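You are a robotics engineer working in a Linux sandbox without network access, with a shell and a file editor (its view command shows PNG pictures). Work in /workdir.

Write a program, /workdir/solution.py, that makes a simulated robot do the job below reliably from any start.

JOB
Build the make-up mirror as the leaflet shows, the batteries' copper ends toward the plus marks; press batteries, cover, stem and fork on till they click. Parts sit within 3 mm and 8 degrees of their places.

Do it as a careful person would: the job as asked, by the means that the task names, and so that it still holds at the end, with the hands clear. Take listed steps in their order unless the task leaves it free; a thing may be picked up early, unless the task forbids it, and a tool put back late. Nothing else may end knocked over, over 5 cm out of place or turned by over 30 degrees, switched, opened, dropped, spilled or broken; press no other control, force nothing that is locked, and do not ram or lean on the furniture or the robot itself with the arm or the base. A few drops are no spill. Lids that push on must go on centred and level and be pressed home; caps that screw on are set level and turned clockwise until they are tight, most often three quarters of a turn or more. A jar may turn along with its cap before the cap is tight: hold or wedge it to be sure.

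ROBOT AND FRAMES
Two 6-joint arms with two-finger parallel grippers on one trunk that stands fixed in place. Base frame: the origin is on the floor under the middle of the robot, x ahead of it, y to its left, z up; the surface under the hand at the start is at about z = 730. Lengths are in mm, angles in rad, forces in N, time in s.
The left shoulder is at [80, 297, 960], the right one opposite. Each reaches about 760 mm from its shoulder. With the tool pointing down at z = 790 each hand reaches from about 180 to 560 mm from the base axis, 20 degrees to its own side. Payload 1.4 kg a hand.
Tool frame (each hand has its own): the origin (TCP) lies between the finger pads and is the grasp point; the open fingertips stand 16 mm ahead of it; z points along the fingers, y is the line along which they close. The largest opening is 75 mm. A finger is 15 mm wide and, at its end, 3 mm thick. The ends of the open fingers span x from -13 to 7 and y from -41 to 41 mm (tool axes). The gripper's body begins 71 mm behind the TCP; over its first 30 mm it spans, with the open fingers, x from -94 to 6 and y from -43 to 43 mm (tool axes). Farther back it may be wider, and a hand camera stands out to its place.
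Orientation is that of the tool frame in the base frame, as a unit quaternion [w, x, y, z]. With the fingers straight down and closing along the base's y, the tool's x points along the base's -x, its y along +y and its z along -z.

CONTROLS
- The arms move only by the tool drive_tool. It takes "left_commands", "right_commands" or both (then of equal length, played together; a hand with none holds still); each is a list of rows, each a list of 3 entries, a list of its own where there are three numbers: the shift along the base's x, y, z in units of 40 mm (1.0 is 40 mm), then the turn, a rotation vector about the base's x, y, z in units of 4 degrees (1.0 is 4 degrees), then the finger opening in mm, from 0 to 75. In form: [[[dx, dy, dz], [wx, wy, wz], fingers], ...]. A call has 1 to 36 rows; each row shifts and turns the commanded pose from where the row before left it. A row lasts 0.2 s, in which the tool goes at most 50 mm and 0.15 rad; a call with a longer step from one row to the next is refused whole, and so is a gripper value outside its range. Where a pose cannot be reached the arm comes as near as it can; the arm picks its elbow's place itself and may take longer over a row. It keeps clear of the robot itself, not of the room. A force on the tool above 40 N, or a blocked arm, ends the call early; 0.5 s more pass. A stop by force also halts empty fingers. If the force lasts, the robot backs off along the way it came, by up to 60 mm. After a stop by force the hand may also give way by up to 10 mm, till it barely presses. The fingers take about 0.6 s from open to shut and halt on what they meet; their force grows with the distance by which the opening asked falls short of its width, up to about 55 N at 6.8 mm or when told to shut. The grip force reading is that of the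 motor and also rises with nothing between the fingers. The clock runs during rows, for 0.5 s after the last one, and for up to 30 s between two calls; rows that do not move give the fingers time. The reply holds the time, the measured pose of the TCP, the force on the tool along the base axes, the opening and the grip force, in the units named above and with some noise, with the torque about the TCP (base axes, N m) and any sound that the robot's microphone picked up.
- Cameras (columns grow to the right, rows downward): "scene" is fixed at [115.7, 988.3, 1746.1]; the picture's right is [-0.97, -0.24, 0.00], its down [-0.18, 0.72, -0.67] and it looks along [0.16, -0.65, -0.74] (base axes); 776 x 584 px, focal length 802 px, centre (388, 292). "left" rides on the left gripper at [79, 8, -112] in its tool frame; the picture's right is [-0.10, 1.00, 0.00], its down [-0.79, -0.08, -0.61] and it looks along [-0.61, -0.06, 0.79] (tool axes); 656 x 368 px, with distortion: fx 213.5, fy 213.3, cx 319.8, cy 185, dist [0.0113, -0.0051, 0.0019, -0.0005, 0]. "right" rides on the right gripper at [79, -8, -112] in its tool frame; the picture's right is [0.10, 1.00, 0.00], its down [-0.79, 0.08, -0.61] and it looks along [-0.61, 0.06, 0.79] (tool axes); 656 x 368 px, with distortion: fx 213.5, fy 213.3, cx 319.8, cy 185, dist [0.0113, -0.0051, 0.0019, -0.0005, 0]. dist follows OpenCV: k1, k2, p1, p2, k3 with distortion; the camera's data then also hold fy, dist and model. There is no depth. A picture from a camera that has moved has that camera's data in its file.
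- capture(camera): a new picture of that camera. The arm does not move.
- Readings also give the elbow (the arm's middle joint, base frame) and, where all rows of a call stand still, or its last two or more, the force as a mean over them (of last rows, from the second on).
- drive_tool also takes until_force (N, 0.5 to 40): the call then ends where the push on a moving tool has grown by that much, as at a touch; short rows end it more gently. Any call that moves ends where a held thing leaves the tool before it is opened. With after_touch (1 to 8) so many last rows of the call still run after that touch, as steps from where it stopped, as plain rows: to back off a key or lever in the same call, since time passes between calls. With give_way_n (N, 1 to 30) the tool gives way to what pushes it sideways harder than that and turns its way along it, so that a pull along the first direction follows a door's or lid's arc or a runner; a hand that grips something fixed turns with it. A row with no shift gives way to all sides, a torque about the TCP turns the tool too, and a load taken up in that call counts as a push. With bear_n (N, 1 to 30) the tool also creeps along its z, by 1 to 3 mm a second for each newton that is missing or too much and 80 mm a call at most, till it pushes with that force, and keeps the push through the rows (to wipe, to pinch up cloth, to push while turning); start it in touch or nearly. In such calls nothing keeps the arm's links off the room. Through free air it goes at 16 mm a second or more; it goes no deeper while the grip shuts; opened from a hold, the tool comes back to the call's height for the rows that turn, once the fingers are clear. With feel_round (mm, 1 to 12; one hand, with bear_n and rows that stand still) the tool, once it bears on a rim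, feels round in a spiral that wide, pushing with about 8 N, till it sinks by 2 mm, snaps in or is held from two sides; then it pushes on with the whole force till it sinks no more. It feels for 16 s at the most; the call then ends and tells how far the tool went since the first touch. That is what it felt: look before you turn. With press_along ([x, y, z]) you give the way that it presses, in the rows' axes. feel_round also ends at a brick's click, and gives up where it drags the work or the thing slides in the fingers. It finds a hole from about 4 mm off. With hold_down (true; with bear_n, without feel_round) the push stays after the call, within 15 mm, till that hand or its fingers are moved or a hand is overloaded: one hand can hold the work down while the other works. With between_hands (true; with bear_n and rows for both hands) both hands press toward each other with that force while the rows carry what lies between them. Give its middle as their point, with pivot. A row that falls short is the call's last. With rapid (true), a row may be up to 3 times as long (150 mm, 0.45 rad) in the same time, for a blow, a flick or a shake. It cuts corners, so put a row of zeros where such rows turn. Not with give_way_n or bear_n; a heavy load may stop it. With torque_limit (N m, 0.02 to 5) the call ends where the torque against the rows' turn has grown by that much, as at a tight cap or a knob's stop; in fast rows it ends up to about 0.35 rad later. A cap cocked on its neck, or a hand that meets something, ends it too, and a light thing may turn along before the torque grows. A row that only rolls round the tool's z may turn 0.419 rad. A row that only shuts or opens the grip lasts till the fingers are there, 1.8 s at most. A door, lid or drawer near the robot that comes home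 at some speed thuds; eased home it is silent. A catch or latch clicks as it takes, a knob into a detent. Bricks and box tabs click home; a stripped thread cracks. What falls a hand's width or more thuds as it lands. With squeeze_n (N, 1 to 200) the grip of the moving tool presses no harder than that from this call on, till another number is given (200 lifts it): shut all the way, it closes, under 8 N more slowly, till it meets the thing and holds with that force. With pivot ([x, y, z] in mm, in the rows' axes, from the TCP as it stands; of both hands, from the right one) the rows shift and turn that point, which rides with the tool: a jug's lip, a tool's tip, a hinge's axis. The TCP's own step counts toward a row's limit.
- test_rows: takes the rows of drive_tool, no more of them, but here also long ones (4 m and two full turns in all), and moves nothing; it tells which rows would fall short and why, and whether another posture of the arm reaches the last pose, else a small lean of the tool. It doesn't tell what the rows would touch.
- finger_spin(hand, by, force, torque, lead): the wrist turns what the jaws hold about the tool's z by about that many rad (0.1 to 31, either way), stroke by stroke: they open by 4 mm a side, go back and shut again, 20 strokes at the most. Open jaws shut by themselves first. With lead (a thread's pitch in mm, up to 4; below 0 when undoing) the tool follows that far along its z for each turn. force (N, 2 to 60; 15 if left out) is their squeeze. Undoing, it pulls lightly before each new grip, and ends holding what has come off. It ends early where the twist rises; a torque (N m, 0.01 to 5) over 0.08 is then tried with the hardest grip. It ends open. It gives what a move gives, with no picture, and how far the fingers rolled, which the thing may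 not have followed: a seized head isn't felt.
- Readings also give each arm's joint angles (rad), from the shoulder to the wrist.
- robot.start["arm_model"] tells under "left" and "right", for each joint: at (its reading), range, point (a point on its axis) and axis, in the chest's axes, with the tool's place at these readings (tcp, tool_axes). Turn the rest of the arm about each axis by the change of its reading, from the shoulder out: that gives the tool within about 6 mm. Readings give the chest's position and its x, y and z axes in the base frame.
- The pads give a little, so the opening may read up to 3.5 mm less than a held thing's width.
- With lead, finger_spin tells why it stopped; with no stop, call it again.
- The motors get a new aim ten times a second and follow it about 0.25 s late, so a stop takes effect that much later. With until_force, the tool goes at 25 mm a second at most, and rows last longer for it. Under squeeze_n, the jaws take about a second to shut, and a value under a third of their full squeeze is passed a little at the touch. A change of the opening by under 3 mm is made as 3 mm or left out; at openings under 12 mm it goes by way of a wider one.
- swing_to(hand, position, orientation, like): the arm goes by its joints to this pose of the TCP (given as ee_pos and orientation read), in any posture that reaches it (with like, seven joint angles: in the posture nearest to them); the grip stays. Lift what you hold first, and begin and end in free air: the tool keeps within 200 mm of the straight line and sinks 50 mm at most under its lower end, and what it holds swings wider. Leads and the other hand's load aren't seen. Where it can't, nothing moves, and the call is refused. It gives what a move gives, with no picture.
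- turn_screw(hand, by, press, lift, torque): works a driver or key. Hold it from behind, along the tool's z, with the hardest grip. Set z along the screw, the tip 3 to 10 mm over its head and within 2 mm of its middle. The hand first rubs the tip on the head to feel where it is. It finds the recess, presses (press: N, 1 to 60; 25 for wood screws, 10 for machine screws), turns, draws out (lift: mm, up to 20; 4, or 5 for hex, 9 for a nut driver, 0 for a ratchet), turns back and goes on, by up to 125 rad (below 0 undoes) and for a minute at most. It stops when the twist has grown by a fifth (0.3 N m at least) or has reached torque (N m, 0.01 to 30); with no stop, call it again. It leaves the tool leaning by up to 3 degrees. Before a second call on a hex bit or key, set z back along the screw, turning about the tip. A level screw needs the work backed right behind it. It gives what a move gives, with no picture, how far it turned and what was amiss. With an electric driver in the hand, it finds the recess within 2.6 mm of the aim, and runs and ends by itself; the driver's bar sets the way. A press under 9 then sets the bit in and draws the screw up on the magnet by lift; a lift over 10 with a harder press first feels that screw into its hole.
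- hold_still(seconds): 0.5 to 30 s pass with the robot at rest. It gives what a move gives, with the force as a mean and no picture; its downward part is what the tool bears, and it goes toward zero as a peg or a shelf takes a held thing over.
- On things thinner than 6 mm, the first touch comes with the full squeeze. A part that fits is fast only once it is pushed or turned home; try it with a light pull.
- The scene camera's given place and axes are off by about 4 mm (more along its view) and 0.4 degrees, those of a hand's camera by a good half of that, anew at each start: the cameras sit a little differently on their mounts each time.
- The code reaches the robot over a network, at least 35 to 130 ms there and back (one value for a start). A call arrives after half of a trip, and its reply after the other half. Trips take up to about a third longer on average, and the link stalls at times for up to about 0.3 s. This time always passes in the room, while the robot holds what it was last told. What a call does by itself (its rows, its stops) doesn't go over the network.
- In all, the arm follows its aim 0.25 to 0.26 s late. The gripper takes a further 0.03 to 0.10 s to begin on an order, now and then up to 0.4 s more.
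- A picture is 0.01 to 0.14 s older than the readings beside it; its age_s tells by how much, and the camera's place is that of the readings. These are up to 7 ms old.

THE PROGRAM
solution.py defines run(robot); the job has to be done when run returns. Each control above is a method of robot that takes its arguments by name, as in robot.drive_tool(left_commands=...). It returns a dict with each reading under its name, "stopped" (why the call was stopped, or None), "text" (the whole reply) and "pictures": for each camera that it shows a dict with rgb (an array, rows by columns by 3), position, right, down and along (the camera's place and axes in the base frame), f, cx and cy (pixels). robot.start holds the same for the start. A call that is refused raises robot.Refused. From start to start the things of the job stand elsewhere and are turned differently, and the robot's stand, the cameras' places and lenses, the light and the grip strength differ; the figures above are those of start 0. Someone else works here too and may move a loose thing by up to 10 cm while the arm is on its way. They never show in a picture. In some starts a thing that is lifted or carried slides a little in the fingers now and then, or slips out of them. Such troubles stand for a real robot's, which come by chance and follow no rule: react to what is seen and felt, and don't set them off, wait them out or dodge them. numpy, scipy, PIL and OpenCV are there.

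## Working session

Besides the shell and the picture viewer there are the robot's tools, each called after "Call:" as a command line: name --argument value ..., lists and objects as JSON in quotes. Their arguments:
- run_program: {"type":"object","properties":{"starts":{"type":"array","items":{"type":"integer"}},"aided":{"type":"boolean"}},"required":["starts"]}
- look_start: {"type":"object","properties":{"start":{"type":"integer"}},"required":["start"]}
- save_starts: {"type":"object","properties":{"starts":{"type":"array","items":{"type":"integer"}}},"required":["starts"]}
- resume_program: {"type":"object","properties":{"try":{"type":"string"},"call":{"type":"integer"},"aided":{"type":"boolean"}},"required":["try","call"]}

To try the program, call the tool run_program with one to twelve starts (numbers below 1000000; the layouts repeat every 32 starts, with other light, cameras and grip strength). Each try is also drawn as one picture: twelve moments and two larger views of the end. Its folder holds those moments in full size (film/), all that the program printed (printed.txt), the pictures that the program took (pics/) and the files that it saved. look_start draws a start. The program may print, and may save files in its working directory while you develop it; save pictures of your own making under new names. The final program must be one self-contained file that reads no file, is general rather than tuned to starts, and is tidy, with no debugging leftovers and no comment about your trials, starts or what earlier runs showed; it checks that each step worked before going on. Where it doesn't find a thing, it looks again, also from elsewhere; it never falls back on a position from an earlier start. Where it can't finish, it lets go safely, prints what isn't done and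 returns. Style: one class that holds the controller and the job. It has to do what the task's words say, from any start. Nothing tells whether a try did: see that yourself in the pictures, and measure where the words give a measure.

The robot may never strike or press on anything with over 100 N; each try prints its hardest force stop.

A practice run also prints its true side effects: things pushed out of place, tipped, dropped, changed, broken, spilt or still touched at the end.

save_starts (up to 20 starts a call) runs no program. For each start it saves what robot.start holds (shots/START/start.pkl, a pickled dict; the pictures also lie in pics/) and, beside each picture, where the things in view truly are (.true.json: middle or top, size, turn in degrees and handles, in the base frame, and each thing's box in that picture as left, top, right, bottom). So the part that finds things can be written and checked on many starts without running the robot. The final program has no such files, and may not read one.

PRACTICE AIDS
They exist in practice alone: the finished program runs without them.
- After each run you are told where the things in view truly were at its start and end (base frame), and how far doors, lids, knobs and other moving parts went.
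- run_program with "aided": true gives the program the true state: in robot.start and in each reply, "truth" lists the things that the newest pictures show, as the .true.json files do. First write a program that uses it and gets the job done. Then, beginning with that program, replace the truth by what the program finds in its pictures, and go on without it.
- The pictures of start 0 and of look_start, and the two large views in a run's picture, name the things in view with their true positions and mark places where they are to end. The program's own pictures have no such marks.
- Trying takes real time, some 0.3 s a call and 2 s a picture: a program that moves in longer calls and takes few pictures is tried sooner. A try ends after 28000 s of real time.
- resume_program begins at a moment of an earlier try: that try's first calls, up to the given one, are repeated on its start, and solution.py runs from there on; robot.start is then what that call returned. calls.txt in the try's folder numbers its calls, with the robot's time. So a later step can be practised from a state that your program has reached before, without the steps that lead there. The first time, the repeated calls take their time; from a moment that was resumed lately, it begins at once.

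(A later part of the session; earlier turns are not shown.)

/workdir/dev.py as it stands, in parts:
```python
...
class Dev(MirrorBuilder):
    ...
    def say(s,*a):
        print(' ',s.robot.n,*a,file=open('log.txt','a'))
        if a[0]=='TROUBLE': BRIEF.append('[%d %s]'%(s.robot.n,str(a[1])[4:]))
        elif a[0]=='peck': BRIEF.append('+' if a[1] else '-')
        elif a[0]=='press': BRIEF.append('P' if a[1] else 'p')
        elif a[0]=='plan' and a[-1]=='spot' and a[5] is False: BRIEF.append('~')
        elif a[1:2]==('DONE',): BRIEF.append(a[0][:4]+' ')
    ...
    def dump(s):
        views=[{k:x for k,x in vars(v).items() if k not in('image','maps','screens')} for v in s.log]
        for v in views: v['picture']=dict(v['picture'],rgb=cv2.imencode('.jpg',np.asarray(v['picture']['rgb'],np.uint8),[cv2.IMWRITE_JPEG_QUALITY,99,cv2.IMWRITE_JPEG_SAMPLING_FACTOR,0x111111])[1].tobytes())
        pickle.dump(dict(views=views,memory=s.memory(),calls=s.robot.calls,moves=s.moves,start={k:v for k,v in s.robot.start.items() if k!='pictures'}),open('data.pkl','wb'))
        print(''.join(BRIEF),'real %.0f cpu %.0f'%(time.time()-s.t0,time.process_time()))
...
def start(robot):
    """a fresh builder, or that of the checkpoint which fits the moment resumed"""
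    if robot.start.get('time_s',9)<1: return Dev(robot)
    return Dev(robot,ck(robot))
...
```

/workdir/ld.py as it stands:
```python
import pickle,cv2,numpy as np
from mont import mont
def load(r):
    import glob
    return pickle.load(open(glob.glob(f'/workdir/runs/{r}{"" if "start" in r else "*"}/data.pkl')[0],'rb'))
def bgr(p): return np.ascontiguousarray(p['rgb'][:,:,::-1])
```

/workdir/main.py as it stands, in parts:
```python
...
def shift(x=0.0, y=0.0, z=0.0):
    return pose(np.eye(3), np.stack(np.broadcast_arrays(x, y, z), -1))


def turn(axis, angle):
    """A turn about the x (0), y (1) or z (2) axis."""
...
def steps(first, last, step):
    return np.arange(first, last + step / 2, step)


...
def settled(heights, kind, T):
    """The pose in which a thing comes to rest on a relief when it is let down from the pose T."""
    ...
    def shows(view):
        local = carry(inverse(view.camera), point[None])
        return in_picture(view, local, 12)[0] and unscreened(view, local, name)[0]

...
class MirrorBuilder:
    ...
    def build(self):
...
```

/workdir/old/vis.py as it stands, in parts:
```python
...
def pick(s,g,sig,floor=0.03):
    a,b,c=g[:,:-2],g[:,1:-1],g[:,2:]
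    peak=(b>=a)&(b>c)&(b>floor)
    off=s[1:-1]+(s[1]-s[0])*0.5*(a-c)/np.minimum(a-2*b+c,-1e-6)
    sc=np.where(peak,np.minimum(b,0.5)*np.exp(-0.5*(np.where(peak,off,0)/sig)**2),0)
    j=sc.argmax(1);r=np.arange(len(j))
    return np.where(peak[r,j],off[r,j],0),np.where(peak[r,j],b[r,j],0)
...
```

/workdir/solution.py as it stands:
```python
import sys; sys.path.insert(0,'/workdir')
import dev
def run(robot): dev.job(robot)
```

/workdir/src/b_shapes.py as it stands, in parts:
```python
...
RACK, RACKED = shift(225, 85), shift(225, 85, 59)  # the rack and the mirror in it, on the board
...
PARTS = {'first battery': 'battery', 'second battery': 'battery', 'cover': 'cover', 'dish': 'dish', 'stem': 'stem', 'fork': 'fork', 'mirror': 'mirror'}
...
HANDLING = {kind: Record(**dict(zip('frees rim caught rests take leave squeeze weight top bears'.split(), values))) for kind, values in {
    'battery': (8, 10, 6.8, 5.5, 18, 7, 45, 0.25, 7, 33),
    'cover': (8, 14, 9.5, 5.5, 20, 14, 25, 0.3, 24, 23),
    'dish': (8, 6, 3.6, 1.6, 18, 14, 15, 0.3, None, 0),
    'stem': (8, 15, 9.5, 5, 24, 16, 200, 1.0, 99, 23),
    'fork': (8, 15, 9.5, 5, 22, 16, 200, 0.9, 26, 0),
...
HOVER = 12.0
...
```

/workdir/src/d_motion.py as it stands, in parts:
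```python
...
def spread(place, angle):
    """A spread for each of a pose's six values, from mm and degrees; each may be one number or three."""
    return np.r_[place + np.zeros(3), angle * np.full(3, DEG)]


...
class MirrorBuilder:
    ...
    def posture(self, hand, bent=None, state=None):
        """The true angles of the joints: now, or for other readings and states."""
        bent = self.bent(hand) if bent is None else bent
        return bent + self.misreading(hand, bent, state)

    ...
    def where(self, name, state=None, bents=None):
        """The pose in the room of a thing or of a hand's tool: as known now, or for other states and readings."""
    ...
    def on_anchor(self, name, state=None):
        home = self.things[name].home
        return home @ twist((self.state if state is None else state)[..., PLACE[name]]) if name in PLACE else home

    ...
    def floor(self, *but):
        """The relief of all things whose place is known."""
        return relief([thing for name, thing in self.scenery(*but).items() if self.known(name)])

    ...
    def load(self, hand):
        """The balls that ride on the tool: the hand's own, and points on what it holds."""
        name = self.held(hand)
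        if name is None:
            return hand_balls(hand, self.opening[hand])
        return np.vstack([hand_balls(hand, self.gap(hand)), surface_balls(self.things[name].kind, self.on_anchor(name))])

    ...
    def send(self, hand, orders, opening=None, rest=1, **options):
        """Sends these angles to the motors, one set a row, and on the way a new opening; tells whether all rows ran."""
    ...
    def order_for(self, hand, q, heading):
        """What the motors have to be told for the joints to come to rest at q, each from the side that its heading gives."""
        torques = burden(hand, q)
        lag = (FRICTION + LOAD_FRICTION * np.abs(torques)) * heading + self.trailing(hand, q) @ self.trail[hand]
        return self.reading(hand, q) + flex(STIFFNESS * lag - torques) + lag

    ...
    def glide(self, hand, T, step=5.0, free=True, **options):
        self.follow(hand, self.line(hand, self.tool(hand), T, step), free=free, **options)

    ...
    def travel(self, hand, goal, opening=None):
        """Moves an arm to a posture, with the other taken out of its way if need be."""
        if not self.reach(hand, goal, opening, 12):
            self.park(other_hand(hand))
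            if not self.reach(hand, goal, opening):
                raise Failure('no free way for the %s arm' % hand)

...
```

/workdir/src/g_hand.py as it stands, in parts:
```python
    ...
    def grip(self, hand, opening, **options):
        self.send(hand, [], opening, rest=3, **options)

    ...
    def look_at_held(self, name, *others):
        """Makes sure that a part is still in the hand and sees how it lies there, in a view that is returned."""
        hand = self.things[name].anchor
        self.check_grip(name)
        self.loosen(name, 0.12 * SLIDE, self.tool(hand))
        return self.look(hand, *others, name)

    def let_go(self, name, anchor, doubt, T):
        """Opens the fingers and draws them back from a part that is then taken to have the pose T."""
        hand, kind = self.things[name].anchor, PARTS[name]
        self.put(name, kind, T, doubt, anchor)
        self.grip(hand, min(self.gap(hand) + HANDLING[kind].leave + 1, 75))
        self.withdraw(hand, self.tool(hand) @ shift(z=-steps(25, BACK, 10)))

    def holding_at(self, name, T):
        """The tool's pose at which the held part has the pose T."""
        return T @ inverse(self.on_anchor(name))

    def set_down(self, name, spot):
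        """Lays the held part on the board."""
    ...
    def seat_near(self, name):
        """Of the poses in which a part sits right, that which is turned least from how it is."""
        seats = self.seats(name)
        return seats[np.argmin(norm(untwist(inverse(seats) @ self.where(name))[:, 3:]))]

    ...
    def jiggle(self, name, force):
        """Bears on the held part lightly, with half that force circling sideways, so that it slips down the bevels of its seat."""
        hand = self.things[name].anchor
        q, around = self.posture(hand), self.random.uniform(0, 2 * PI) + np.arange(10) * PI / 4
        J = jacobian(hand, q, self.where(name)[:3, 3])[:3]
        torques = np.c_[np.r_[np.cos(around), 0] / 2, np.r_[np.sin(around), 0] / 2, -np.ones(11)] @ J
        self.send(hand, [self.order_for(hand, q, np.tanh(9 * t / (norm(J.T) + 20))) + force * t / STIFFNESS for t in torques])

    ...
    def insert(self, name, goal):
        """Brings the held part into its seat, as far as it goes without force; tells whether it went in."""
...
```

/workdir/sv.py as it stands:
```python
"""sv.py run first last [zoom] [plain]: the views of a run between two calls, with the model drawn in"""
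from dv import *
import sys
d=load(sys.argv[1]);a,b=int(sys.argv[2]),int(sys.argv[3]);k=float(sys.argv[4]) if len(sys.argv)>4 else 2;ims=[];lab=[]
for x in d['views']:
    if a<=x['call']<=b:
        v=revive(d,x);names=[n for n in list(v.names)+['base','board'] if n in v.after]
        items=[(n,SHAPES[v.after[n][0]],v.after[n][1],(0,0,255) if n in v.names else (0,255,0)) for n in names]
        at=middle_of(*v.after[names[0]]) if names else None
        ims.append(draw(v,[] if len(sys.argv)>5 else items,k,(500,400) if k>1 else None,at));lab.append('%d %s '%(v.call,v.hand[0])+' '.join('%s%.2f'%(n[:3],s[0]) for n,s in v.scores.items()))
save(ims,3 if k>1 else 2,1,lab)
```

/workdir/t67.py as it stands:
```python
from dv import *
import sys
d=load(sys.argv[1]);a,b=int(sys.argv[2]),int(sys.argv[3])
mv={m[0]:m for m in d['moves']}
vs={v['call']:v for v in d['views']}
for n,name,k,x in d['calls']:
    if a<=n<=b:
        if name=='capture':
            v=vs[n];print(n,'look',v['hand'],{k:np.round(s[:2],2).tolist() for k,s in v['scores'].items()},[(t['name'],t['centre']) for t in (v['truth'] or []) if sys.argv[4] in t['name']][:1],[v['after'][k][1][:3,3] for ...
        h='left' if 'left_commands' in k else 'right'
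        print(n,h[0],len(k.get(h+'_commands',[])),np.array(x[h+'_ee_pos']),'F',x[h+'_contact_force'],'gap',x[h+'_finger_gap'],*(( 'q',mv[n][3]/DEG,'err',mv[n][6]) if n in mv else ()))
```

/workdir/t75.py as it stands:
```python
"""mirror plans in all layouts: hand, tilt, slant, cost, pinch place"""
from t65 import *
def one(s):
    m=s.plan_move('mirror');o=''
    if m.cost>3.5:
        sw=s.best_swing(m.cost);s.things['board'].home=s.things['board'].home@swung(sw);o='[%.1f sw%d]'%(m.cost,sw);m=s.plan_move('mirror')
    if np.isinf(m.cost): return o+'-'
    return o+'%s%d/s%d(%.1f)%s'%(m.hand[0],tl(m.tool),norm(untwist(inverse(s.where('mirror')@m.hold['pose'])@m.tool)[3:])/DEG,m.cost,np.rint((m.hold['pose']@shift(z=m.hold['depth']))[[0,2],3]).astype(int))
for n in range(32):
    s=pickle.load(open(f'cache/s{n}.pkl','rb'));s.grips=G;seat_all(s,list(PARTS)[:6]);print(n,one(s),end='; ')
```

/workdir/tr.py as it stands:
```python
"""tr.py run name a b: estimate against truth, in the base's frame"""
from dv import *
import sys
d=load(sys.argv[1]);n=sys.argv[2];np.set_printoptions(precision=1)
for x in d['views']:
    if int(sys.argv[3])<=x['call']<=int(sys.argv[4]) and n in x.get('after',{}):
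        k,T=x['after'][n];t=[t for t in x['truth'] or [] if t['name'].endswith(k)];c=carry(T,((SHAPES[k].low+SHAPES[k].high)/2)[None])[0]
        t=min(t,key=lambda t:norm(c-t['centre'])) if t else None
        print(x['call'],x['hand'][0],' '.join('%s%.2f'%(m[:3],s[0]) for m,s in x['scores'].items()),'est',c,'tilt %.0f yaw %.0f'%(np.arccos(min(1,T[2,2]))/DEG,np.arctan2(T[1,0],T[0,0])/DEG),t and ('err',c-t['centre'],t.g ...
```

```bash
cd /workdir && export OMP_NUM_THREADS=1 OPENBLAS_NUM_THREADS=1 && python t67.py 042_start122 321 356 'round mirror' | cut -c1-230; cat > t80.py <<'E'
from dv import *
import glob,re
for f in sorted(glob.glob('runs/0[34]*/log.txt')):
    L=open(f).read().split('\n')
    ev=[(int(l.split()[0]),i) for i,l in enumerate(L) if 'left the tool' in l]
    if not ev: continue
    try: d=load(f.split('/')[1])
    except Exception as e: print(f,'nodata');continue
    C={c[0]:c for c in d['calls']}
    for n,i in ev:
        _,name,k,x=C[n];h='left' if 'left_commands' in k else 'right'
        g=max(m for m in C if m<n and 'squeeze_n' in C[m][2]) if any(m<n and 'squeeze_n' in C[m][2] for m in C) else None
        nth=sum(1 for m in C if m<n and 'squeeze_n' in C[m][2])
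        print(f.split('/')[1],n,[l for l in L[i:i+4] if 'TROUBLE' in l][:1],'nth grasp',nth,'calls since',g and n-g,'dt',g and round(x['time_s']-C[g][3]['time_s'],1),'t',x['time_s'],'d',g and np.array(x[h+'_ee_pos'])-C[g][3][h+'_ee_pos'])
E
python t80.py
```

```text
321 l 6 [535.9 111.  932.2] F [-1.0, 0.0, -1.7] gap 0.0 q [-26.67  40.54  62.15  61.76  -0.99 -93.55] err [-0.74 -1.49 -0.79]
322 r 11 [ 603.9 -150.5  908.9] F [-4.8, 0.6, -0.6] gap 36.0 q [  2.68  58.82  44.71  62.37  29.02 -97.87] err [ 1.92 -2.05  0.71]
323 look right {'board': [0.68, 128.0], 'base': [0.61, 123.26], 'mirror': [0.52, 237.09]} [('round mirror', [617.0, -115.0, 799.0])] [array([ 617.74, -118.98,  799.3 ])]
324 r 10 [ 607.9 -125.1  871.1] F [-1.5, -0.3, 0.8] gap 36.0 q [   5.03   63.08   45.11   57.53   29.02 -100.42] err [-1.76  1.75 -1.92]
325 look right {'board': [0.66, 119.0], 'base': [0.62, 144.86], 'mirror': [0.48, 272.03]} [('round mirror', [617.0, -115.0, 799.0])] [array([ 617.58, -118.97,  799.47])]
326 r 6 [ 617.6 -113.3  857.8] F [-2.6, -0.3, 0.3] gap 36.0 q [   6.11   66.26   42.33   55.27   28.69 -101.53] err [4.06 0.68 4.62]
327 r 3 [ 615.4 -113.   858.5] F [-5.4, -2.7, 4.1] gap 17.1
328 r 3 [ 610.9 -117.2  861.1] F [5.1, 1.8, -1.2] gap 16.1 q [   6.02   62.7    49.26   51.29   29.42 -100.1 ] err [2.03 2.99 1.07]
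329 look right {'board': [0.66, 112.0], 'base': [0.61, 157.18]} [('round mirror', [617.0, -115.0, 799.0])] [array([ 616.71, -119.26,  799.45])]
330 r 4 [ 607.  -117.7  861.4] F [9.6, 1.3, -2.3] gap 15.7 q [  6.06  59.46  55.99  45.88  29.31 -99.68] err [5.94 5.84 0.98]
331 look right {'board': [0.66, 111.0], 'base': [0.62, 153.26]} [('round mirror', [616.0, -115.0, 799.0])] [array([ 616.2 , -119.38,  799.46])]
332 r 5 [ 605.6 -118.1  861.3] F [11.5, 3.2, -2.9] gap 16.4 q [   6.03   56.11   63.6    38.15   29.43 -100.74] err [13.    8.51  0.9 ]
333 look right {'board': [0.69, 99.0], 'base': [0.65, 155.03]} [('round mirror', [616.0, -115.0, 799.0])] [array([ 616.21, -119.49,  799.46])]
334 r 7 [ 595.1 -121.3  861.5] F [11.4, 2.7, -2.7] gap 16.1 q [   6.05   53.46   67.87   37.6    28.47 -101.55] err [10.06  8.07  0.83]
335 look right {'board': [0.64, 110.0], 'base': [0.65, 152.08]} [('round mirror', [606.0, -119.0, 800.0])] [array([ 605.68, -122.74,  799.46])]
336 r 6 [ 585.7 -124.6  861.6] F [8.5, 2.7, -3.6] gap 16.1 q [   5.9    50.65   72.93   35.25   28.09 -102.35] err [8.74 7.34 1.24]
337 look right {'board': [0.65, 111.0], 'base': [0.64, 151.58]} [('round mirror', [596.0, -122.0, 800.0])] [array([ 596.29, -126.07,  799.46])]
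338 r 6 [ 583.8 -124.9  861.3] F [12.4, 3.3, -5.1] gap 16.4 q [   5.86   49.11   76.65   31.07   28.24 -102.99] err [15.62  9.5   1.06]
339 look right {'board': [0.7, 96.0], 'base': [0.67, 153.62]} [('round mirror', [596.0, -122.0, 800.0])] [array([ 595.37, -126.37,  799.47])]
340 r 7 [ 569.8 -129.5  862.1] F [9.8, 2.8, -2.5] gap 16.1 q [   5.72   45.74   81.91   30.07   27.47 -104.18] err [9.3  7.21 2.3 ]
341 look right {'board': [0.63, 111.0], 'base': [0.65, 151.55]} [('round mirror', [581.0, -126.0, 800.0])] [array([ 580.8 , -130.9 ,  799.47])]
342 r 6 [ 561.1 -131.4  862.4] F [8.4, 1.7, -2.9] gap 16.1 q [   5.62   43.5    86.1    27.73   27.44 -105.03] err [8.76 7.42 2.47]
343 look right {'board': [0.61, 110.0], 'base': [0.68, 153.9]} [('round mirror', [572.0, -129.0, 801.0])] [array([ 572.42, -132.86,  799.46])]
344 r 6 [ 545.7 -143.4  866.3] F [0.3, 0.3, -0.6] gap 0.0
345 r 0 [ 545.6 -143.   866.1] F [0.2, 0.4, 0.0] gap 0.0
346 r 0 [ 545.5 -143.   866.2] F [0.0, 0.0, 0.1] gap 0.0
347 r 8 [ 535.1 -167.7  903.1] F [2.2, 0.1, -0.6] gap 0.0 q [   1.39   34.12   91.     35.92   28.16 -106.95] err [ 1.37 -1.59 -0.86]
348 r 35 [ 570.8 -190.3  871.3] F [-3.9, 1.4, 0.2] gap 36.0 q [-2.21 62.01 45.96 71.25 60.34 88.63] err [ 0.75  2.15 -0.6 ]
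349 look right {'board': [0.46, 120.12], 'base': [0.42, 83.26], 'mirror': [0.31, 115.02]} [('round mirror', [573.0, -129.0, 799.0])] [array([ 573.64, -132.4 ,  799.73])]
350 r 9 [ 575.8 -152.7  858.9] F [3.3, 0.1, -1.1] gap 36.0 q [ 1.93 61.49 50.51 60.83 60.33 81.97] err [2.28 3.26 4.87]
351 look right {'board': [0.52, 117.75], 'base': [0.41, 82.22], 'mirror': [0.3, 283.74]} [('round mirror', [573.0, -129.0, 799.0])] [array([ 574.01, -132.87,  799.74])]
352 r 2 [ 573.2 -155.2  852.4] F [0.1, 0.7, 0.0] gap 36.0 q [ 2.01 61.45 51.58 60.35 59.54 81.91] err [ 0.32  1.07 -0.04]
353 r 6 [ 573.5 -134.2  842.7] F [4.2, -0.7, 0.3] gap 36.0 q [ 4.03 60.44 56.44 51.96 59.5  76.98] err [-0.16  0.37 -0.33]
354 r 3 [ 573.5 -134.2  842.1] F [1.6, -0.1, -0.9] gap 14.0
355 r 3 [ 573.5 -134.2  842.2] F [0.9, 0.3, 0.2] gap 13.6
356 r 8 [ 572.6 -136.4  882.1] F [-0.1, 0.5, -3.8] gap 13.6 q [ 3.97 58.04 52.07 59.05 59.48 76.94] err [-1.58 -0.64 -4.77]
034_start108 258 ['  258 TROUBLE the mirror slipped out of the fingers'] nth grasp 9 calls since 3 dt 11.4 t 545.2 d [-53.8 115.1 308.2]
034_start84 315 ['  315 TROUBLE the mirror slipped out of the fingers'] nth grasp 11 calls since 3 dt 8.0 t 624.2 d [-40.7  -6.5  10. ]
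035_start140 159 ['  159 TROUBLE the stem slipped out of the fingers'] nth grasp 5 calls since 1 dt 2.0 t 317.9 d [ 4.8  1.6 33.3]
035_start96 202 ['  202 TROUBLE the stem slipped out of the fingers'] nth grasp 7 calls since 3 dt 5.5 t 387.7 d [ 30.5  15.4 114.8]
035_start96 300 ['  300 TROUBLE the mirror slipped out of the fingers'] nth grasp 10 calls since 4 dt 5.2 t 595.0 d [18.2 51.1 95.6]
036_start98 184 ['  184 TROUBLE the fork slipped out of the fingers'] nth grasp 6 calls since 4 dt 14.6 t 366.0 d [-100.1   29.3  231. ]
037_start101 209 ['  209 TROUBLE the fork slipped out of the fingers'] nth grasp 8 calls since 1 dt 1.6 t 390.2 d [ 1.  -0.6 31.5]
038_start107 68 ['  68 TROUBLE the second battery slipped out of the fingers'] nth grasp 2 calls since 1 dt 1.9 t 125.6 d [ 0.9  0.5 31.2]
038_start107 198 ['  198 TROUBLE the stem slipped out of the fingers'] nth grasp 8 calls since 1 dt 1.6 t 373.6 d [ 4.1 -4.2 35.7]
038_start110 177 ['  177 TROUBLE the stem slipped out of the fingers'] nth grasp 6 calls since 3 dt 11.2 t 353.4 d [-238.5 -210.8   37.3]
038_start110 238 ['  238 TROUBLE the fork slipped out of the fingers'] nth grasp 9 calls since 1 dt 1.5 t 478.6 d [ 0.1 -2.  30.4]
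041_start117 54 ['  54 TROUBLE the first battery slipped out of the fingers'] nth grasp 1 calls since 5 dt 13.0 t 117.8 d [-184.1 -162.4   14.9]
042_start121 48 ['  50 TROUBLE the first battery slipped out of the fingers'] nth grasp 1 calls since 1 dt 2.5 t 109.7 d [-1.  -1.6 30. ]
042_start122 213 ['  215 TROUBLE the stem slipped out of the fingers'] nth grasp 8 calls since 1 dt 1.7 t 431.7 d [ 1.4 -5.5 34.9]
042_start122 344 ['  346 TROUBLE the right arm was held up'] nth grasp 13 calls since 17 dt 18.5 t 709.1 d [-69.7 -30.4   7.8]
```

```bash
cd /workdir && export OMP_NUM_THREADS=1 OPENBLAS_NUM_THREADS=1 && python t67.py 042_start121 263 286 'round mirror' | cut -c1-200; python t67.py 042_start122 141 161 'dish' | cut -c1-230;  python sv.py 042_start121 265 267 1; cp v/a.png v/b.png; python sv.py 042_start122 143 149 1; python -c "
import cv2,numpy as np
a,b=cv2.imread('v/b.png'),cv2.imread('v/a.png');cv2.imwrite('v/a.png',np.vstack([a,b]))"
```

```text
263 l 6 [476.7  58.7 923.9] F [0.9, 0.8, -1.3] gap 0.0 q [-35.99  39.04  66.55  65.82   1.08 -99.32] err [-1.2  -0.33 -5.64]
264 r 29 [ 565.7 -243.6  870.7] F [-4.4, 0.4, -0.7] gap 36.0 q [ -4.71  61.63  42.73  80.45  48.02 101.57] err [-2.13 -0.05 -1.51]
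265 look right {'board': [0.58, 133.43], 'base': [0.52, 89.49], 'mirror': [0.3, 96.62]} [('round mirror', [565.0, -169.0, 799.0])] [array([ 564.37, -169.9 ,  799.1 ])]
266 r 10 [ 564.9 -215.5  843.5] F [3.3, -1.4, -0.5] gap 36.0 q [-1.45 60.   52.05 68.44 47.88 96.37] err [-0.27 -3.66 -2.49]
267 look right {'board': [0.58, 116.37], 'base': [0.54, 86.93], 'mirror': [0.23, 103.19]} [('round mirror', [565.0, -169.0, 799.0])] [array([ 564.42, -169.95,  799.09])]
268 r 8 [ 567.2 -252.7  873.3] F [-5.6, 1.3, -0.1] gap 36.0 q [ -5.33  62.27  40.75  82.28  47.58 102.53] err [-0.85 -0.59  0.76]
269 l 36 [ 319.9  426.1 1065.4] F [1.7, 0.1, 0.4] gap 0.0
270 l 10 [ 253.   476.1 1041.2] F [1.1, 0.7, 1.4] gap 0.0 q [ 42.25 -11.49 100.98  68.56   0.16   0.56] err [ 1.18 -3.39 -3.38]
271 r 13 [ 581.7 -223.2  900.9] F [3.6, -0.2, -0.2] gap 0.0 q [ 7.83 40.66 72.51 45.44 15.16 87.55] err [ 0.73 -0.89 -0.21]
272 look right {'board': [0.68, 142.73], 'base': [0.53, 77.77]} [('round mirror', [565.0, -169.0, 799.0])] [array([ 564.41, -169.95,  799.09])]
273 r 28 [ 429.1 -114.9  849.8] F [-0.3, -2.1, 0.1] gap 0.0 q [ 48.11  50.93 100.63  35.52 -69.2  101.19] err [-2.35 -2.39 -2.56]
274 look right {'board': [0.46, 111.17], 'base': [0.71, 160.03]} [('round mirror', [565.0, -169.0, 799.0])] [array([ 564.46, -169.89,  799.09])]
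275 r 27 [ 607.3 -141.4  920.6] F [-3.7, -0.8, 0.1] gap 0.0 q [ 19.71  47.79  58.66  51.94  -0.29 107.95] err [-1.19 -0.76 -0.62]
276 look right {'board': [0.64, 180.48]} [('round mirror', [565.0, -169.0, 799.0])] [array([ 564.44, -169.91,  799.09])]
277 r 20 [ 570.9 -247.1  878. ] F [-1.1, 0.6, -0.3] gap 36.0 q [ -4.59  60.96  42.17  79.82  47.58 101.48] err [2.89 0.35 4.71]
278 look right {'board': [0.53, 137.95], 'base': [0.41, 91.82], 'mirror': [0.32, 116.96]} [('round mirror', [565.0, -169.0, 799.0])] [array([ 565.14, -171.5 ,  799.81])]
279 r 10 [ 564.7 -214.7  845.7] F [4.7, -1.0, -0.4] gap 36.0 q [-1.37 59.17 53.2  67.63 47.99 96.33] err [-0.91 -0.95 -0.93]
280 look right {'board': [0.52, 118.77], 'base': [0.5, 86.62], 'mirror': [0.25, 122.0]} [('round mirror', [565.0, -169.0, 799.0])] [array([ 565.07, -172.02,  799.58])]
281 r 6 [ 565.5 -196.6  830.5] F [-2.4, -0.6, 0.6] gap 36.0 q [ 0.7  59.46 55.94 62.07 47.69 93.05] err [ 0.74 -1.16  0.46]
282 r 3 [ 565.2 -196.9  827.8] F [-2.5, -0.1, -0.5] gap 13.9
283 r 3 [ 565.1 -196.8  827.7] F [-3.1, 0.2, 0.8] gap 13.8
284 r 9 [ 566.8 -198.   870.7] F [0.2, 0.6, -3.7] gap 13.8 q [ 0.71 58.11 49.71 70.26 47.22 92.94] err [-0.43 -0.92 -3.63]
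285 look right {'board': [0.55, 123.76], 'base': [0.5, 88.38], 'mirror': [0.3, 168.71]} [('round mirror', [564.0, -170.0, 838.0])] [array([ 564.3 , -172.64,  840.03])]
286 r 3 [ 566.5 -198.   870.6] F [0.0, 0.3, -3.1] gap 13.8
141 l 3 [540.4 168.6 781.5] F [-0.9, 0.6, 0.1] gap 69.6
142 l 8 [538.5 169.7 824.4] F [-0.3, 0.8, -1.4] gap 69.6 q [-10.24  56.29  56.68  67.6   -0.27 102.24] err [-2.04  0.37 -2.89]
143 look left {'board': [0.7, 69.0], 'base': [0.84, 190.97], 'cover': [0.73, 122.5]} [('earring dish', [676.0, -139.0, 752.0])] [array([ 676.7 , -141.59,  740.22])]
144 r 34 [ 647.9 -210.7  797.1] F [0.8, 0.1, 0.9] gap 21.0 q [-2.05 63.98 61.02 16.79 40.59  7.1 ] err [-0.14 -2.15 -4.79]
145 look right {'board': [0.62, 52.68], 'base': [0.44, 252.01], 'dish': [0.42, 68.17]} [('earring dish', [676.0, -139.0, 752.0])] [array([ 678.91, -140.33,  741.32])]
146 r 10 [ 666.  -180.7  774.2] F [-4.2, 0.3, 0.9] gap 21.0 q [ 0.42 70.74 55.77 10.55 41.23  2.86] err [-3.28  0.81 -4.38]
147 look right {'board': [0.61, 44.38], 'base': [0.39, 187.39], 'dish': [0.41, 49.86]} [('earring dish', [676.0, -139.0, 752.0])] [array([ 679.79, -138.23,  740.77])]
148 r 3 [ 671.6 -179.   780. ] F [-4.3, 0.0, 1.3] gap 21.0 q [ 0.8  72.18 50.79 14.99 40.63  3.61] err [0.34 0.44 0.82]
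149 r 6 [ 682.7 -163.2  763.9] F [-4.8, -1.0, 1.8] gap 21.0 q [ 2.46 78.59 41.39 17.41 39.    1.86] err [-0.55  0.33 -2.16]
150 r 3 [ 683.6 -161.5  765.7] F [-3.3, -0.2, 2.0] gap 5.6
151 r 3 [ 683.6 -161.5  765.7] F [-2.1, -0.6, 0.4] gap 20.6
152 r 8 [ 664.5 -195.4  790. ] F [3.4, -0.2, -1.0] gap 20.6 q [-0.44 68.87 55.19 15.03 41.    4.38] err [ 2.48 -1.35 -2.7 ]
153 l 20 [ 250.3  474.7 1040. ] F [1.6, 0.5, 0.7] gap 69.6 q [ 42.53 -11.65 100.69  68.78   0.34   0.28] err [-0.38 -2.07 -1.41]
154 r 27 [ 652.4 -169.4  903. ] F [3.1, 0.1, -0.2] gap 0.0 q [  9.84  39.26  94.72  -5.75  20.67 106.38] err [ 2.07 -0.78 -1.69]
155 look right {'board': [0.61, 88.51]} [('earring dish', [673.0, -140.0, 752.0])] [array([ 679.81, -138.17,  740.8 ])]
156 r 36 [657.1 -73.  946.1] F [-3.9, -2.1, -1.0] gap 0.0
157 r 3 [659.5 -72.8 949.3] F [-4.2, -3.0, -0.6] gap 0.0 q [  24.45   48.73   59.31   29.14  -31.31 -102.52] err [ 0.88 -0.68 -1.43]
158 look right {'board': [0.53, 69.48]} [('earring dish', [673.0, -140.0, 752.0])] [array([ 679.49, -138.4 ,  740.75])]
159 r 13 [ 644.5 -232.3  890.2] F [0.3, 0.0, 0.6] gap 0.0 q [  -5.26   52.55   64.93   34.82   28.75 -105.93] err [ 1.9  -3.5  -2.83]
160 look right {'board': [0.57, 94.0]} [('earring dish', [673.0, -140.0, 752.0])] [array([ 679.38, -138.4 ,  740.75])]
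161 r 23 [ 638.2 -191.3  819.3] F [-4.4, -0.1, 0.6] gap 14.0 q [ 4.32 60.76 55.18 31.6  18.96 -7.3 ] err [-0.48  0.46 -3.01]
```

View /workdir/v/a.png

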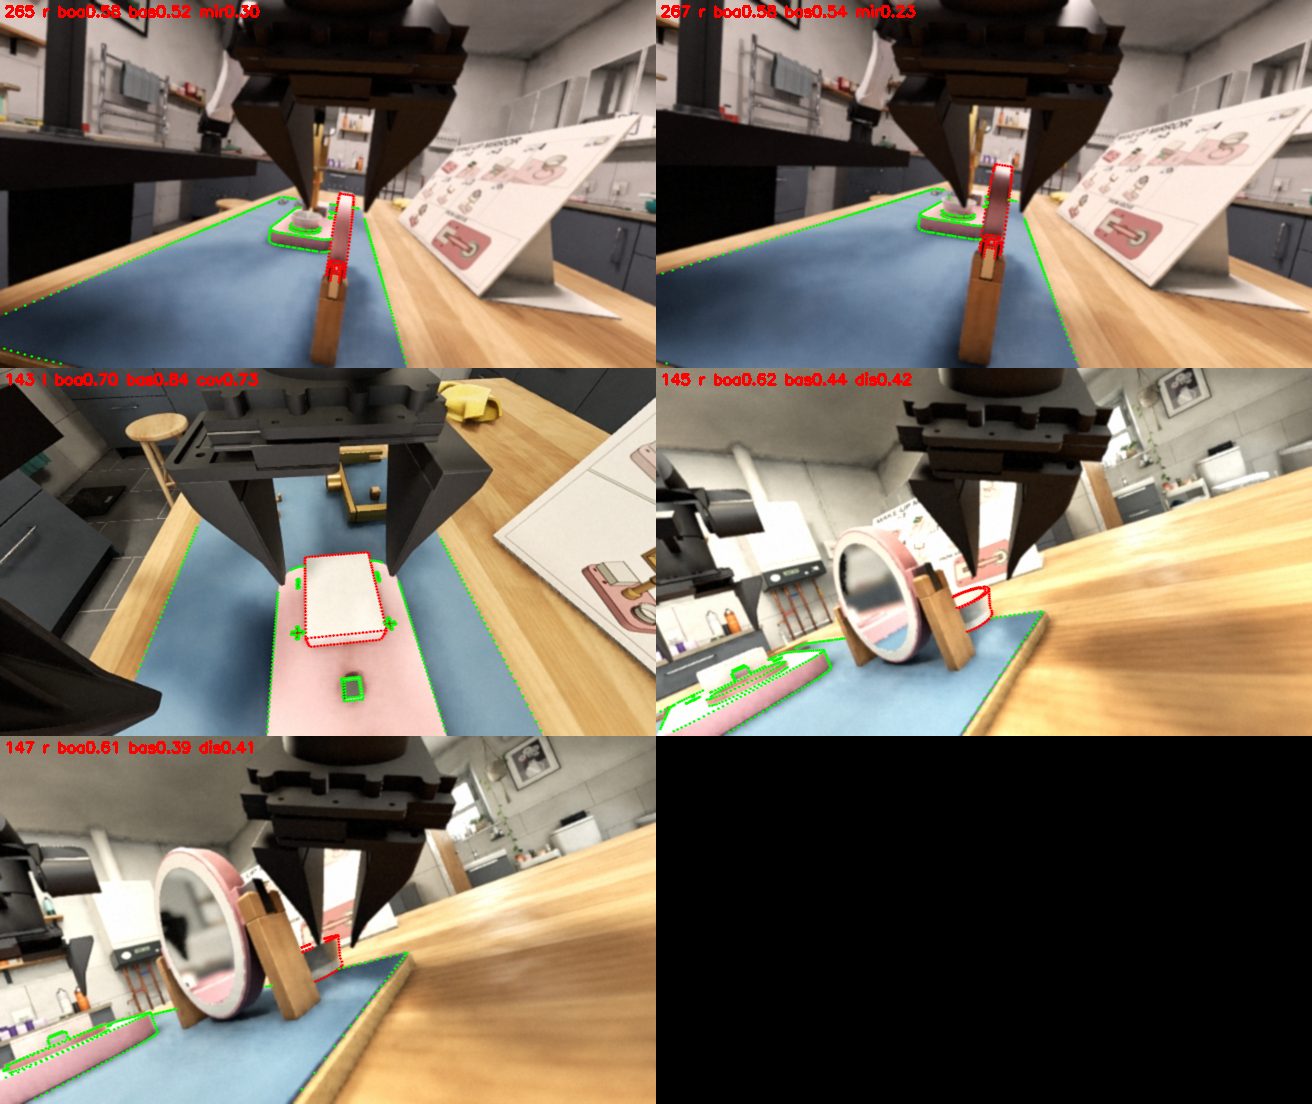

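```bash
cd /workdir && ./ed <<'E'
@@ src/b_shapes.py
<<<<
'fork': 0.2, 'mirror': 0.25}
====
'fork': 0.2, 'mirror': 0.21}
>>>>
<<<<
    'base': [(np.eye(4), 360)],
====
    'base': [(turn(2, -PI / 2), 180)],
>>>>
<<<<
# The ways in which a thing lies on level ground, each with the turn about the vertical after which it looks the same.
====
# The ways in which a thing lies on the board, each with the range of turns about the vertical through which it is sought.
>>>>
@@ src/f_plan.py
<<<<
roll * DEG - np.arctan2(*T[2, 1:3])) @ pinched
====
roll * DEG - np.clip(np.arctan2(*T[2, 1:3]), -0.2, 0.2)) @ pinched
>>>>
@@ src/g_hand.py
<<<<
(how.squeeze, 2.5)
====
(how.squeeze, 3.5)
>>>>
<<<<
        if name == 'mirror':
            self.jiggle(name, 4)
        T = self.where(name)
        self.let_go(name, 'board', spread((2, 2, 1), 3), T if name == 'mirror' else settled(self.floor(), PARTS[name], T))
====
        self.let_go(name, 'board', spread((2, 2, 1), 3), settled(self.floor(), PARTS[name], self.where(name)))
>>>>
<<<<
        hand, over = self.things[name].anchor, max(HOVER, HANDLING[PARTS[name]].frees + 4)
        self.travel(hand, self.farthest(hand, self.holding_at(name, shift(z=over + steps(0, 20, 10)) @ spot)))
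        self.look_at_held(name)
        self.glide(hand, self.holding_at(name, shift(z=over) @ spot))
====
        hand = self.things[name].anchor
        self.travel(hand, self.farthest(hand, self.holding_at(name, shift(z=HOVER + steps(0, 20, 10)) @ spot)))
        self.look_at_held(name)
        self.glide(hand, self.holding_at(name, shift(z=HOVER) @ spot))
>>>>
<<<<
not (views[-1].shows['base'] and views[-1].shows[name])
====
not (views[-1].shows.get('base') and views[-1].shows[name])
>>>>
<<<<
            if not any(view.shows['base'] for view in views):
====
            base, seat = ([view.shows.get(thing) for view in views] for thing in ('base', self.seat_of[name][0]))
            if not any(base) and (False in base or not any(seat)):
>>>>
<<<<
    def put_back(self, name):
        self.set_down(name, self.taken_at @ self.on_anchor(name))
====
    def put_back(self, name):
        """Lays the held part where it was taken. The mirror is let go only once it hangs in its rack."""
        if name != 'mirror':
            return self.set_down(name, settled(self.floor(), PARTS[name], self.taken_at @ self.on_anchor(name)))
        in_fork, self.seat_of[name] = self.seat_of[name], ('board', RACKED)
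        try:
            if self.insert(name, self.seat_near(name)):
                self.relax(self.things[name].anchor)
                self.let_go(name, 'board', spread(2, 4), self.seat_near(name))
        finally:
            self.seat_of[name] = in_fork
>>>>
<<<<
                break
        self.send(hand, [self.order_for(hand, self.posture(hand), 0)])
        self.grip(hand, pick.openings[k])
====
                break
        self.relax(hand)
        self.grip(hand, pick.openings[k])
>>>>
<<<<
                break
        self.send(hand, [self.order_for(hand, self.posture(hand), 0)])

====
                break
        self.relax(hand)

>>>>
<<<<
    def farthest(self, hand, poses):
====
    def relax(self, hand):
        """Stops an arm from pushing or pulling."""
        self.send(hand, [self.order_for(hand, self.posture(hand), 0)])

    def farthest(self, hand, poses):
>>>>
E
export OMP_NUM_THREADS=1 OPENBLAS_NUM_THREADS=1; time python t75.py
```

```text
0 l42/s0(2.4)[-13  37]; 1 r24/s0(1.6)[ 1 39]; 2 r24/s0(1.0)[15 35]; 3 r36/s0(2.0)[ 9 38]; 4 [4.0 sw0]r54/s0(4.0)[20 33]; 5 r36/s6(2.4)[ 9 38]; 6 r30/s0(3.1)[-11  40]; 7 r30/s6(3.2)[-11  40]; 8 r48/s0(3.2)[17 35]; 9 r18/s0(1.2)[12 36]; 10 r30/s0(1.7)[19 33]; 11 r24/s0(0.9)[ 1 39]; 12 [9.9 sw5]r30/s4(2.2)[ 5 39]; 13 r42/s0(2.9)[25 28]; 14 r24/s0(0.9)[ 1 39]; 15 r42/s0(2.7)[25 28]; 16 r30/s6(2.9)[-11  40]; 17 r18/s0(0.8)[12 36]; 18 [5.1 sw3]r30/s6(2.3)[ 5 39]; 19 r36/s0(2.3)[22 31]; 20 [inf sw8]r36/s6(2.9)[22 31]; 21 r24/s4(2.0)[ 1 39]; 22 r29/s0(1.5)[19 33]; 23 r24/s0(0.9)[ 1 39]; 24 [12.2 sw5]r36/s6(2.6)[ 9 38]; 25 [4.1 sw0]r42/s0(4.1)[35 17]; 26 [6.4 sw5]r59/s0(4.1)[24 31]; 27 r24/s0(0.8)[ 1 39]; 28 r42/s0(2.4)[13 37]; 29 r18/s0(1.1)[12 36]; 30 r29/s0(1.3)[ 5 39]; 31 l47/s0(3.0)[-17  35]; 
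real	0m22.763s
user	0m21.302s
sys	0m1.452s
```

```bash
cd /workdir && ./ed <<'E'
@@ src/b_shapes.py
<<<<
MOST_DRAWN = 32.0
====
MOST_DRAWN = 35.0
>>>>
E
cat > s_back.py <<'E'
import sys; sys.path.insert(0,'/workdir')
import dev
def run(robot):
    s=dev.start(robot);s.survey=lambda:None
    def first(v): s.put_back('mirror');s.say('put back',s.things['mirror'].anchor)
    s.take_stock=first;s.build();s.dump()
E
cp s_back.py solution.py; echo "042_start148/ck_290.pkl" > resume.txt
```

```text
(no output)
```

Call:
resume_program --try "042_start148" --call 290 --aided true

```text
start 148: the program ran to its end; ended at 1081 s after 236 calls; force stops 0; side effects: mirror head on the floor; mirror head broken; picture: runs/043_start148/film.png
truly, at the start (base frame, mm): earring dish middle [418.0, -321.0, 749.0], turned 60.0 degrees; round mirror middle [656.0, -228.0, 799.0], turned -86.0 degrees; battery middle [371.0, 247.0, 742.0], turned 32.0 degrees; battery middle [704.0, 161.0, 744.0], turned -166.0 degrees; battery cover middle [389.0, 69.0, 750.0], turned 164.0 degrees; mirror stem middle [687.0, -48.0, 754.0], turned 32.0 degrees; mirror fork middle [534.0, 236.0, 751.0], turned -51.0 degrees; blue work board middle [556.0, -9.0, 766.0], turned -86.0 degrees; mirror base middle [576.0, -8.0, 758.0], turned -86.0 degrees
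truly, at the end (base frame, mm): earring dish middle [544.0, -85.0, 774.0], turned -46.0 degrees; round mirror middle [182.0, -386.0, 56.0], turned 130.0 degrees; battery cover middle [546.0, 42.0, 774.0], turned -91.0 degrees; mirror stem middle [545.0, -22.0, 812.0], turned -92.0 degrees; mirror fork middle [545.0, -22.0, 896.0], turned 88.0 degrees; blue work board middle [524.0, -21.0, 766.0], turned -91.0 degrees; mirror base middle [545.0, -22.0, 758.0], turned -92.0 degrees
Giving up: the mirror cannot be moved by either hand; the mirror was not found; the mirror is not where it was.
Not fitted: mirror.
------------[409 mirror cannot be moved by either hand][451 mirror was not found][462 mirror is not where it was][494 mirror was not found][525 mirror was not found] real 1241 cpu 47
```

```bash
cd /workdir && export OMP_NUM_THREADS=1 OPENBLAS_NUM_THREADS=1; cut -c1-200 runs/043_start148/log.txt; python tr.py 043_start148 mirror 290 425 | cut -c1-170
```

```text
  297 upset mirror [-4.4  0.4 -6.6  1.2  2.5  0.7] 0.38
  304 peck False t4(-10.1 -20.2 -2.6) (-10.5 -24.3 -2.7)
  305 upset mirror [ 3.8  0.   3.4 -0.5 -3.2 -0.1] 0.59
  313 peck False t4(-5.5 -20.1 -2.0) (-9.1 -24.9 -2.2)
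  322 peck False t4(-6.5 -19.8 3.2) (-10.3 -25.7 -2.3)
  332 peck False t4(-6.3 -20.2 -2.3) (-12.0 -24.6 -1.4)
  341 peck False t4(-5.6 -20.2 -2.2) (-8.8 -23.8 -1.4)
  342 upset mirror [ 4.6 -0.1  1.9 -0.2 -4.6  0.3] 0.58
  350 peck False t4(-4.7 -18.6 6.6) (-6.2 -29.0 -2.4)
  350 put back right
  363 peck False t4(-6.9 -22.4 6.0) (-9.2 -29.8 -2.5)
  372 peck False t4(-6.4 -18.2 9.5) (-8.3 -29.3 -2.7)
  381 peck False t4(-8.3 -28.3 -3.0) (-8.1 -30.7 -2.8)
  391 peck False t4(-7.9 -27.4 -2.3) (-10.8 -31.9 -2.9)
  400 peck False t4(-9.1 -23.3 1.1) (-11.5 -29.3 -2.0)
  409 peck False t4(-8.2 -24.6 -2.7) (-13.2 -30.4 -2.7)
  409 TROUBLE the mirror cannot be moved by either hand
  419 spot mirror False False
  451 spot mirror False False
  451 TROUBLE the mirror was not found
  458 spot mirror True [ 283.3 -504.4 1007.1]
  458 plan mirror r w14 tilt 34 41 cost 1.9 seat
   461 TEXT ['heard: crash, thud, thud']
  462 TROUBLE the mirror is not where it was
  468 spot mirror False False
  494 spot mirror False False
  494 TROUBLE the mirror was not found
  497 spot mirror False False
  525 spot mirror False False
  525 TROUBLE the mirror was not found
292 r boa0.67 bas0.72 mir0.61 est [ 591.3 -251.7  805.3] tilt 11 yaw -97 ('err', array([-1.7, -2.7,  6.3]), 13, -98.0) gap 13.7
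294 r boa0.65 bas0.75 mir0.55 est [ 579.9 -239.3  802.6] tilt 8 yaw -93 ('err', array([-1.1, -3.3,  6.6]), 10, -94.0) gap 13.7
297 l boa0.76 mir0.38 est [ 580.8 -233.5  796.6] tilt 11 yaw -92 ('err', array([-0.2,  2.5,  0.6]), 10, -93.0) gap 0.0
305 r boa0.72 bas0.75 mir0.59 est [ 579.2 -239.   799.8] tilt 5 yaw -94 ('err', array([ 0.2, -1. ,  3.8]), 6, -94.0) gap 13.7
306 l boa0.81 mir0.40 est [ 579.8 -237.   796.9] tilt 6 yaw -94 ('err', array([0.8, 1. , 0.9]), 6, -94.0) gap 0.0
314 r boa0.67 bas0.72 mir0.54 est [ 579.1 -237.5  796.7] tilt 7 yaw -94 ('err', array([1.1, 1.5, 0.7]), 7, -94.0) gap 13.7
315 l boa0.78 mir0.40 est [ 579.  -237.6  796.6] tilt 7 yaw -94 ('err', array([1. , 1.4, 0.6]), 7, -94.0) gap 0.0
323 r boa0.71 bas0.75 mir0.51 est [ 577.9 -235.4  796.8] tilt 7 yaw -93 ('err', array([0.9, 1.6, 0.8]), 6, -94.0) gap 13.7
325 l boa0.62 mir0.42 est [ 577.9 -235.4  796.9] tilt 6 yaw -93 ('err', array([0.9, 1.6, 0.9]), 6, -94.0) gap 0.0
333 r boa0.69 bas0.77 mir0.49 est [ 579.3 -235.4  797.2] tilt 7 yaw -94 ('err', array([0.3, 1.6, 1.2]), 6, -94.0) gap 13.7
334 l boa0.60 mir0.42 est [ 579.3 -235.5  796.9] tilt 7 yaw -94 ('err', array([0.3, 1.5, 0.9]), 6, -94.0) gap 0.0
342 r boa0.68 bas0.74 mir0.58 est [ 579.5 -239.4  799. ] tilt 5 yaw -94 ('err', array([ 0.5, -0.4,  3. ]), 5, -95.0) gap 13.7
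343 l boa0.61 mir0.42 est [ 579.9 -237.3  797.2] tilt 6 yaw -94 ('err', array([0.9, 1.7, 1.2]), 5, -95.0) gap 0.0
352 r boa0.68 bas0.73 mir0.50 est [ 575.5 -239.5  796.5] tilt 9 yaw -96 ('err', array([0.5, 1.5, 0.5]), 9, -97.0) gap 13.7
354 r boa0.68 bas0.74 mir0.46 est [ 574.  -237.6  796.5] tilt 8 yaw -94 ('err', array([1. , 1.4, 0.5]), 8, -95.0) gap 13.7
356 l boa0.75 mir0.41 est [ 573.8 -237.7  796.6] tilt 8 yaw -94 ('err', array([0.8, 0.3, 0.6]), 8, -95.0) gap 0.0
364 r boa0.70 bas0.74 mir0.41 est [ 573.2 -235.6  796.1] tilt 8 yaw -95 ('err', array([0.2, 0.4, 0.1]), 8, -96.0) gap 13.7
365 l boa0.76 mir0.41 est [ 573.2 -235.8  796.2] tilt 8 yaw -95 ('err', array([0.2, 0.2, 0.2]), 8, -96.0) gap 0.0
373 r boa0.71 bas0.74 mir0.43 est [ 573.8 -235.4  796.5] tilt 9 yaw -95 ('err', array([0.8, 0.6, 0.5]), 8, -96.0) gap 13.7
374 l boa0.74 mir0.42 est [ 573.7 -235.5  796.4] tilt 9 yaw -95 ('err', array([0.7, 0.5, 0.4]), 8, -96.0) gap 0.0
382 r boa0.71 bas0.76 mir0.42 est [ 572.8 -235.6  796.1] tilt 9 yaw -95 ('err', array([0.8, 0.4, 0.1]), 8, -96.0) gap 13.7
384 l boa0.72 mir0.46 est [ 572.7 -235.2  796.3] tilt 9 yaw -95 ('err', array([0.7, 0.8, 0.3]), 8, -96.0) gap 0.0
392 r boa0.69 bas0.74 mir0.45 est [ 571.4 -231.1  795.8] tilt 8 yaw -94 ('err', array([ 0.4,  0.9, -0.2]), 8, -95.0) gap 13.7
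393 l boa0.72 mir0.45 est [ 571.4 -230.7  796.2] tilt 8 yaw -94 ('err', array([0.4, 1.3, 0.2]), 8, -95.0) gap 0.0
401 r boa0.71 bas0.72 mir0.46 est [ 574.8 -232.7  796.6] tilt 10 yaw -95 ('err', array([0.8, 1.3, 0.6]), 10, -96.0) gap 13.7
402 l boa0.72 mir0.45 est [ 574.7 -232.7  796.5] tilt 10 yaw -95 ('err', array([0.7, 1.3, 0.5]), 10, -96.0) gap 0.0
414 l boa0.63 bas0.85 est [ 283.2 -505.5 1007.5] tilt 77 yaw -38 ('err', array([-0.8,  0.5,  0.5]), 77, -41.0) gap 0.0
417 l boa0.73 bas0.53 est [ 283.3 -505.7 1007.5] tilt 77 yaw -38 ('err', array([-0.7,  0.3,  0.5]), 77, -41.0) gap 0.0
419 l boa0.74 bas0.57 est [ 283.3 -505.6 1007.5] tilt 77 yaw -38 ('err', array([-0.7,  0.4,  0.5]), 77, -41.0) gap 0.0
423 r boa0.76 bas0.49 est [ 470.5 -137.7  898.9] tilt 74 yaw -14 ('err', array([-0.5,  1.3,  0.9]), 74, -16.0) gap 13.7
425 r boa0.72 bas0.55 est [ 544.2 -188.7  877.9] tilt 55 yaw -68 ('err', array([-0.8,  0.3,  0.9]), 54, -69.0) gap 13.7
```

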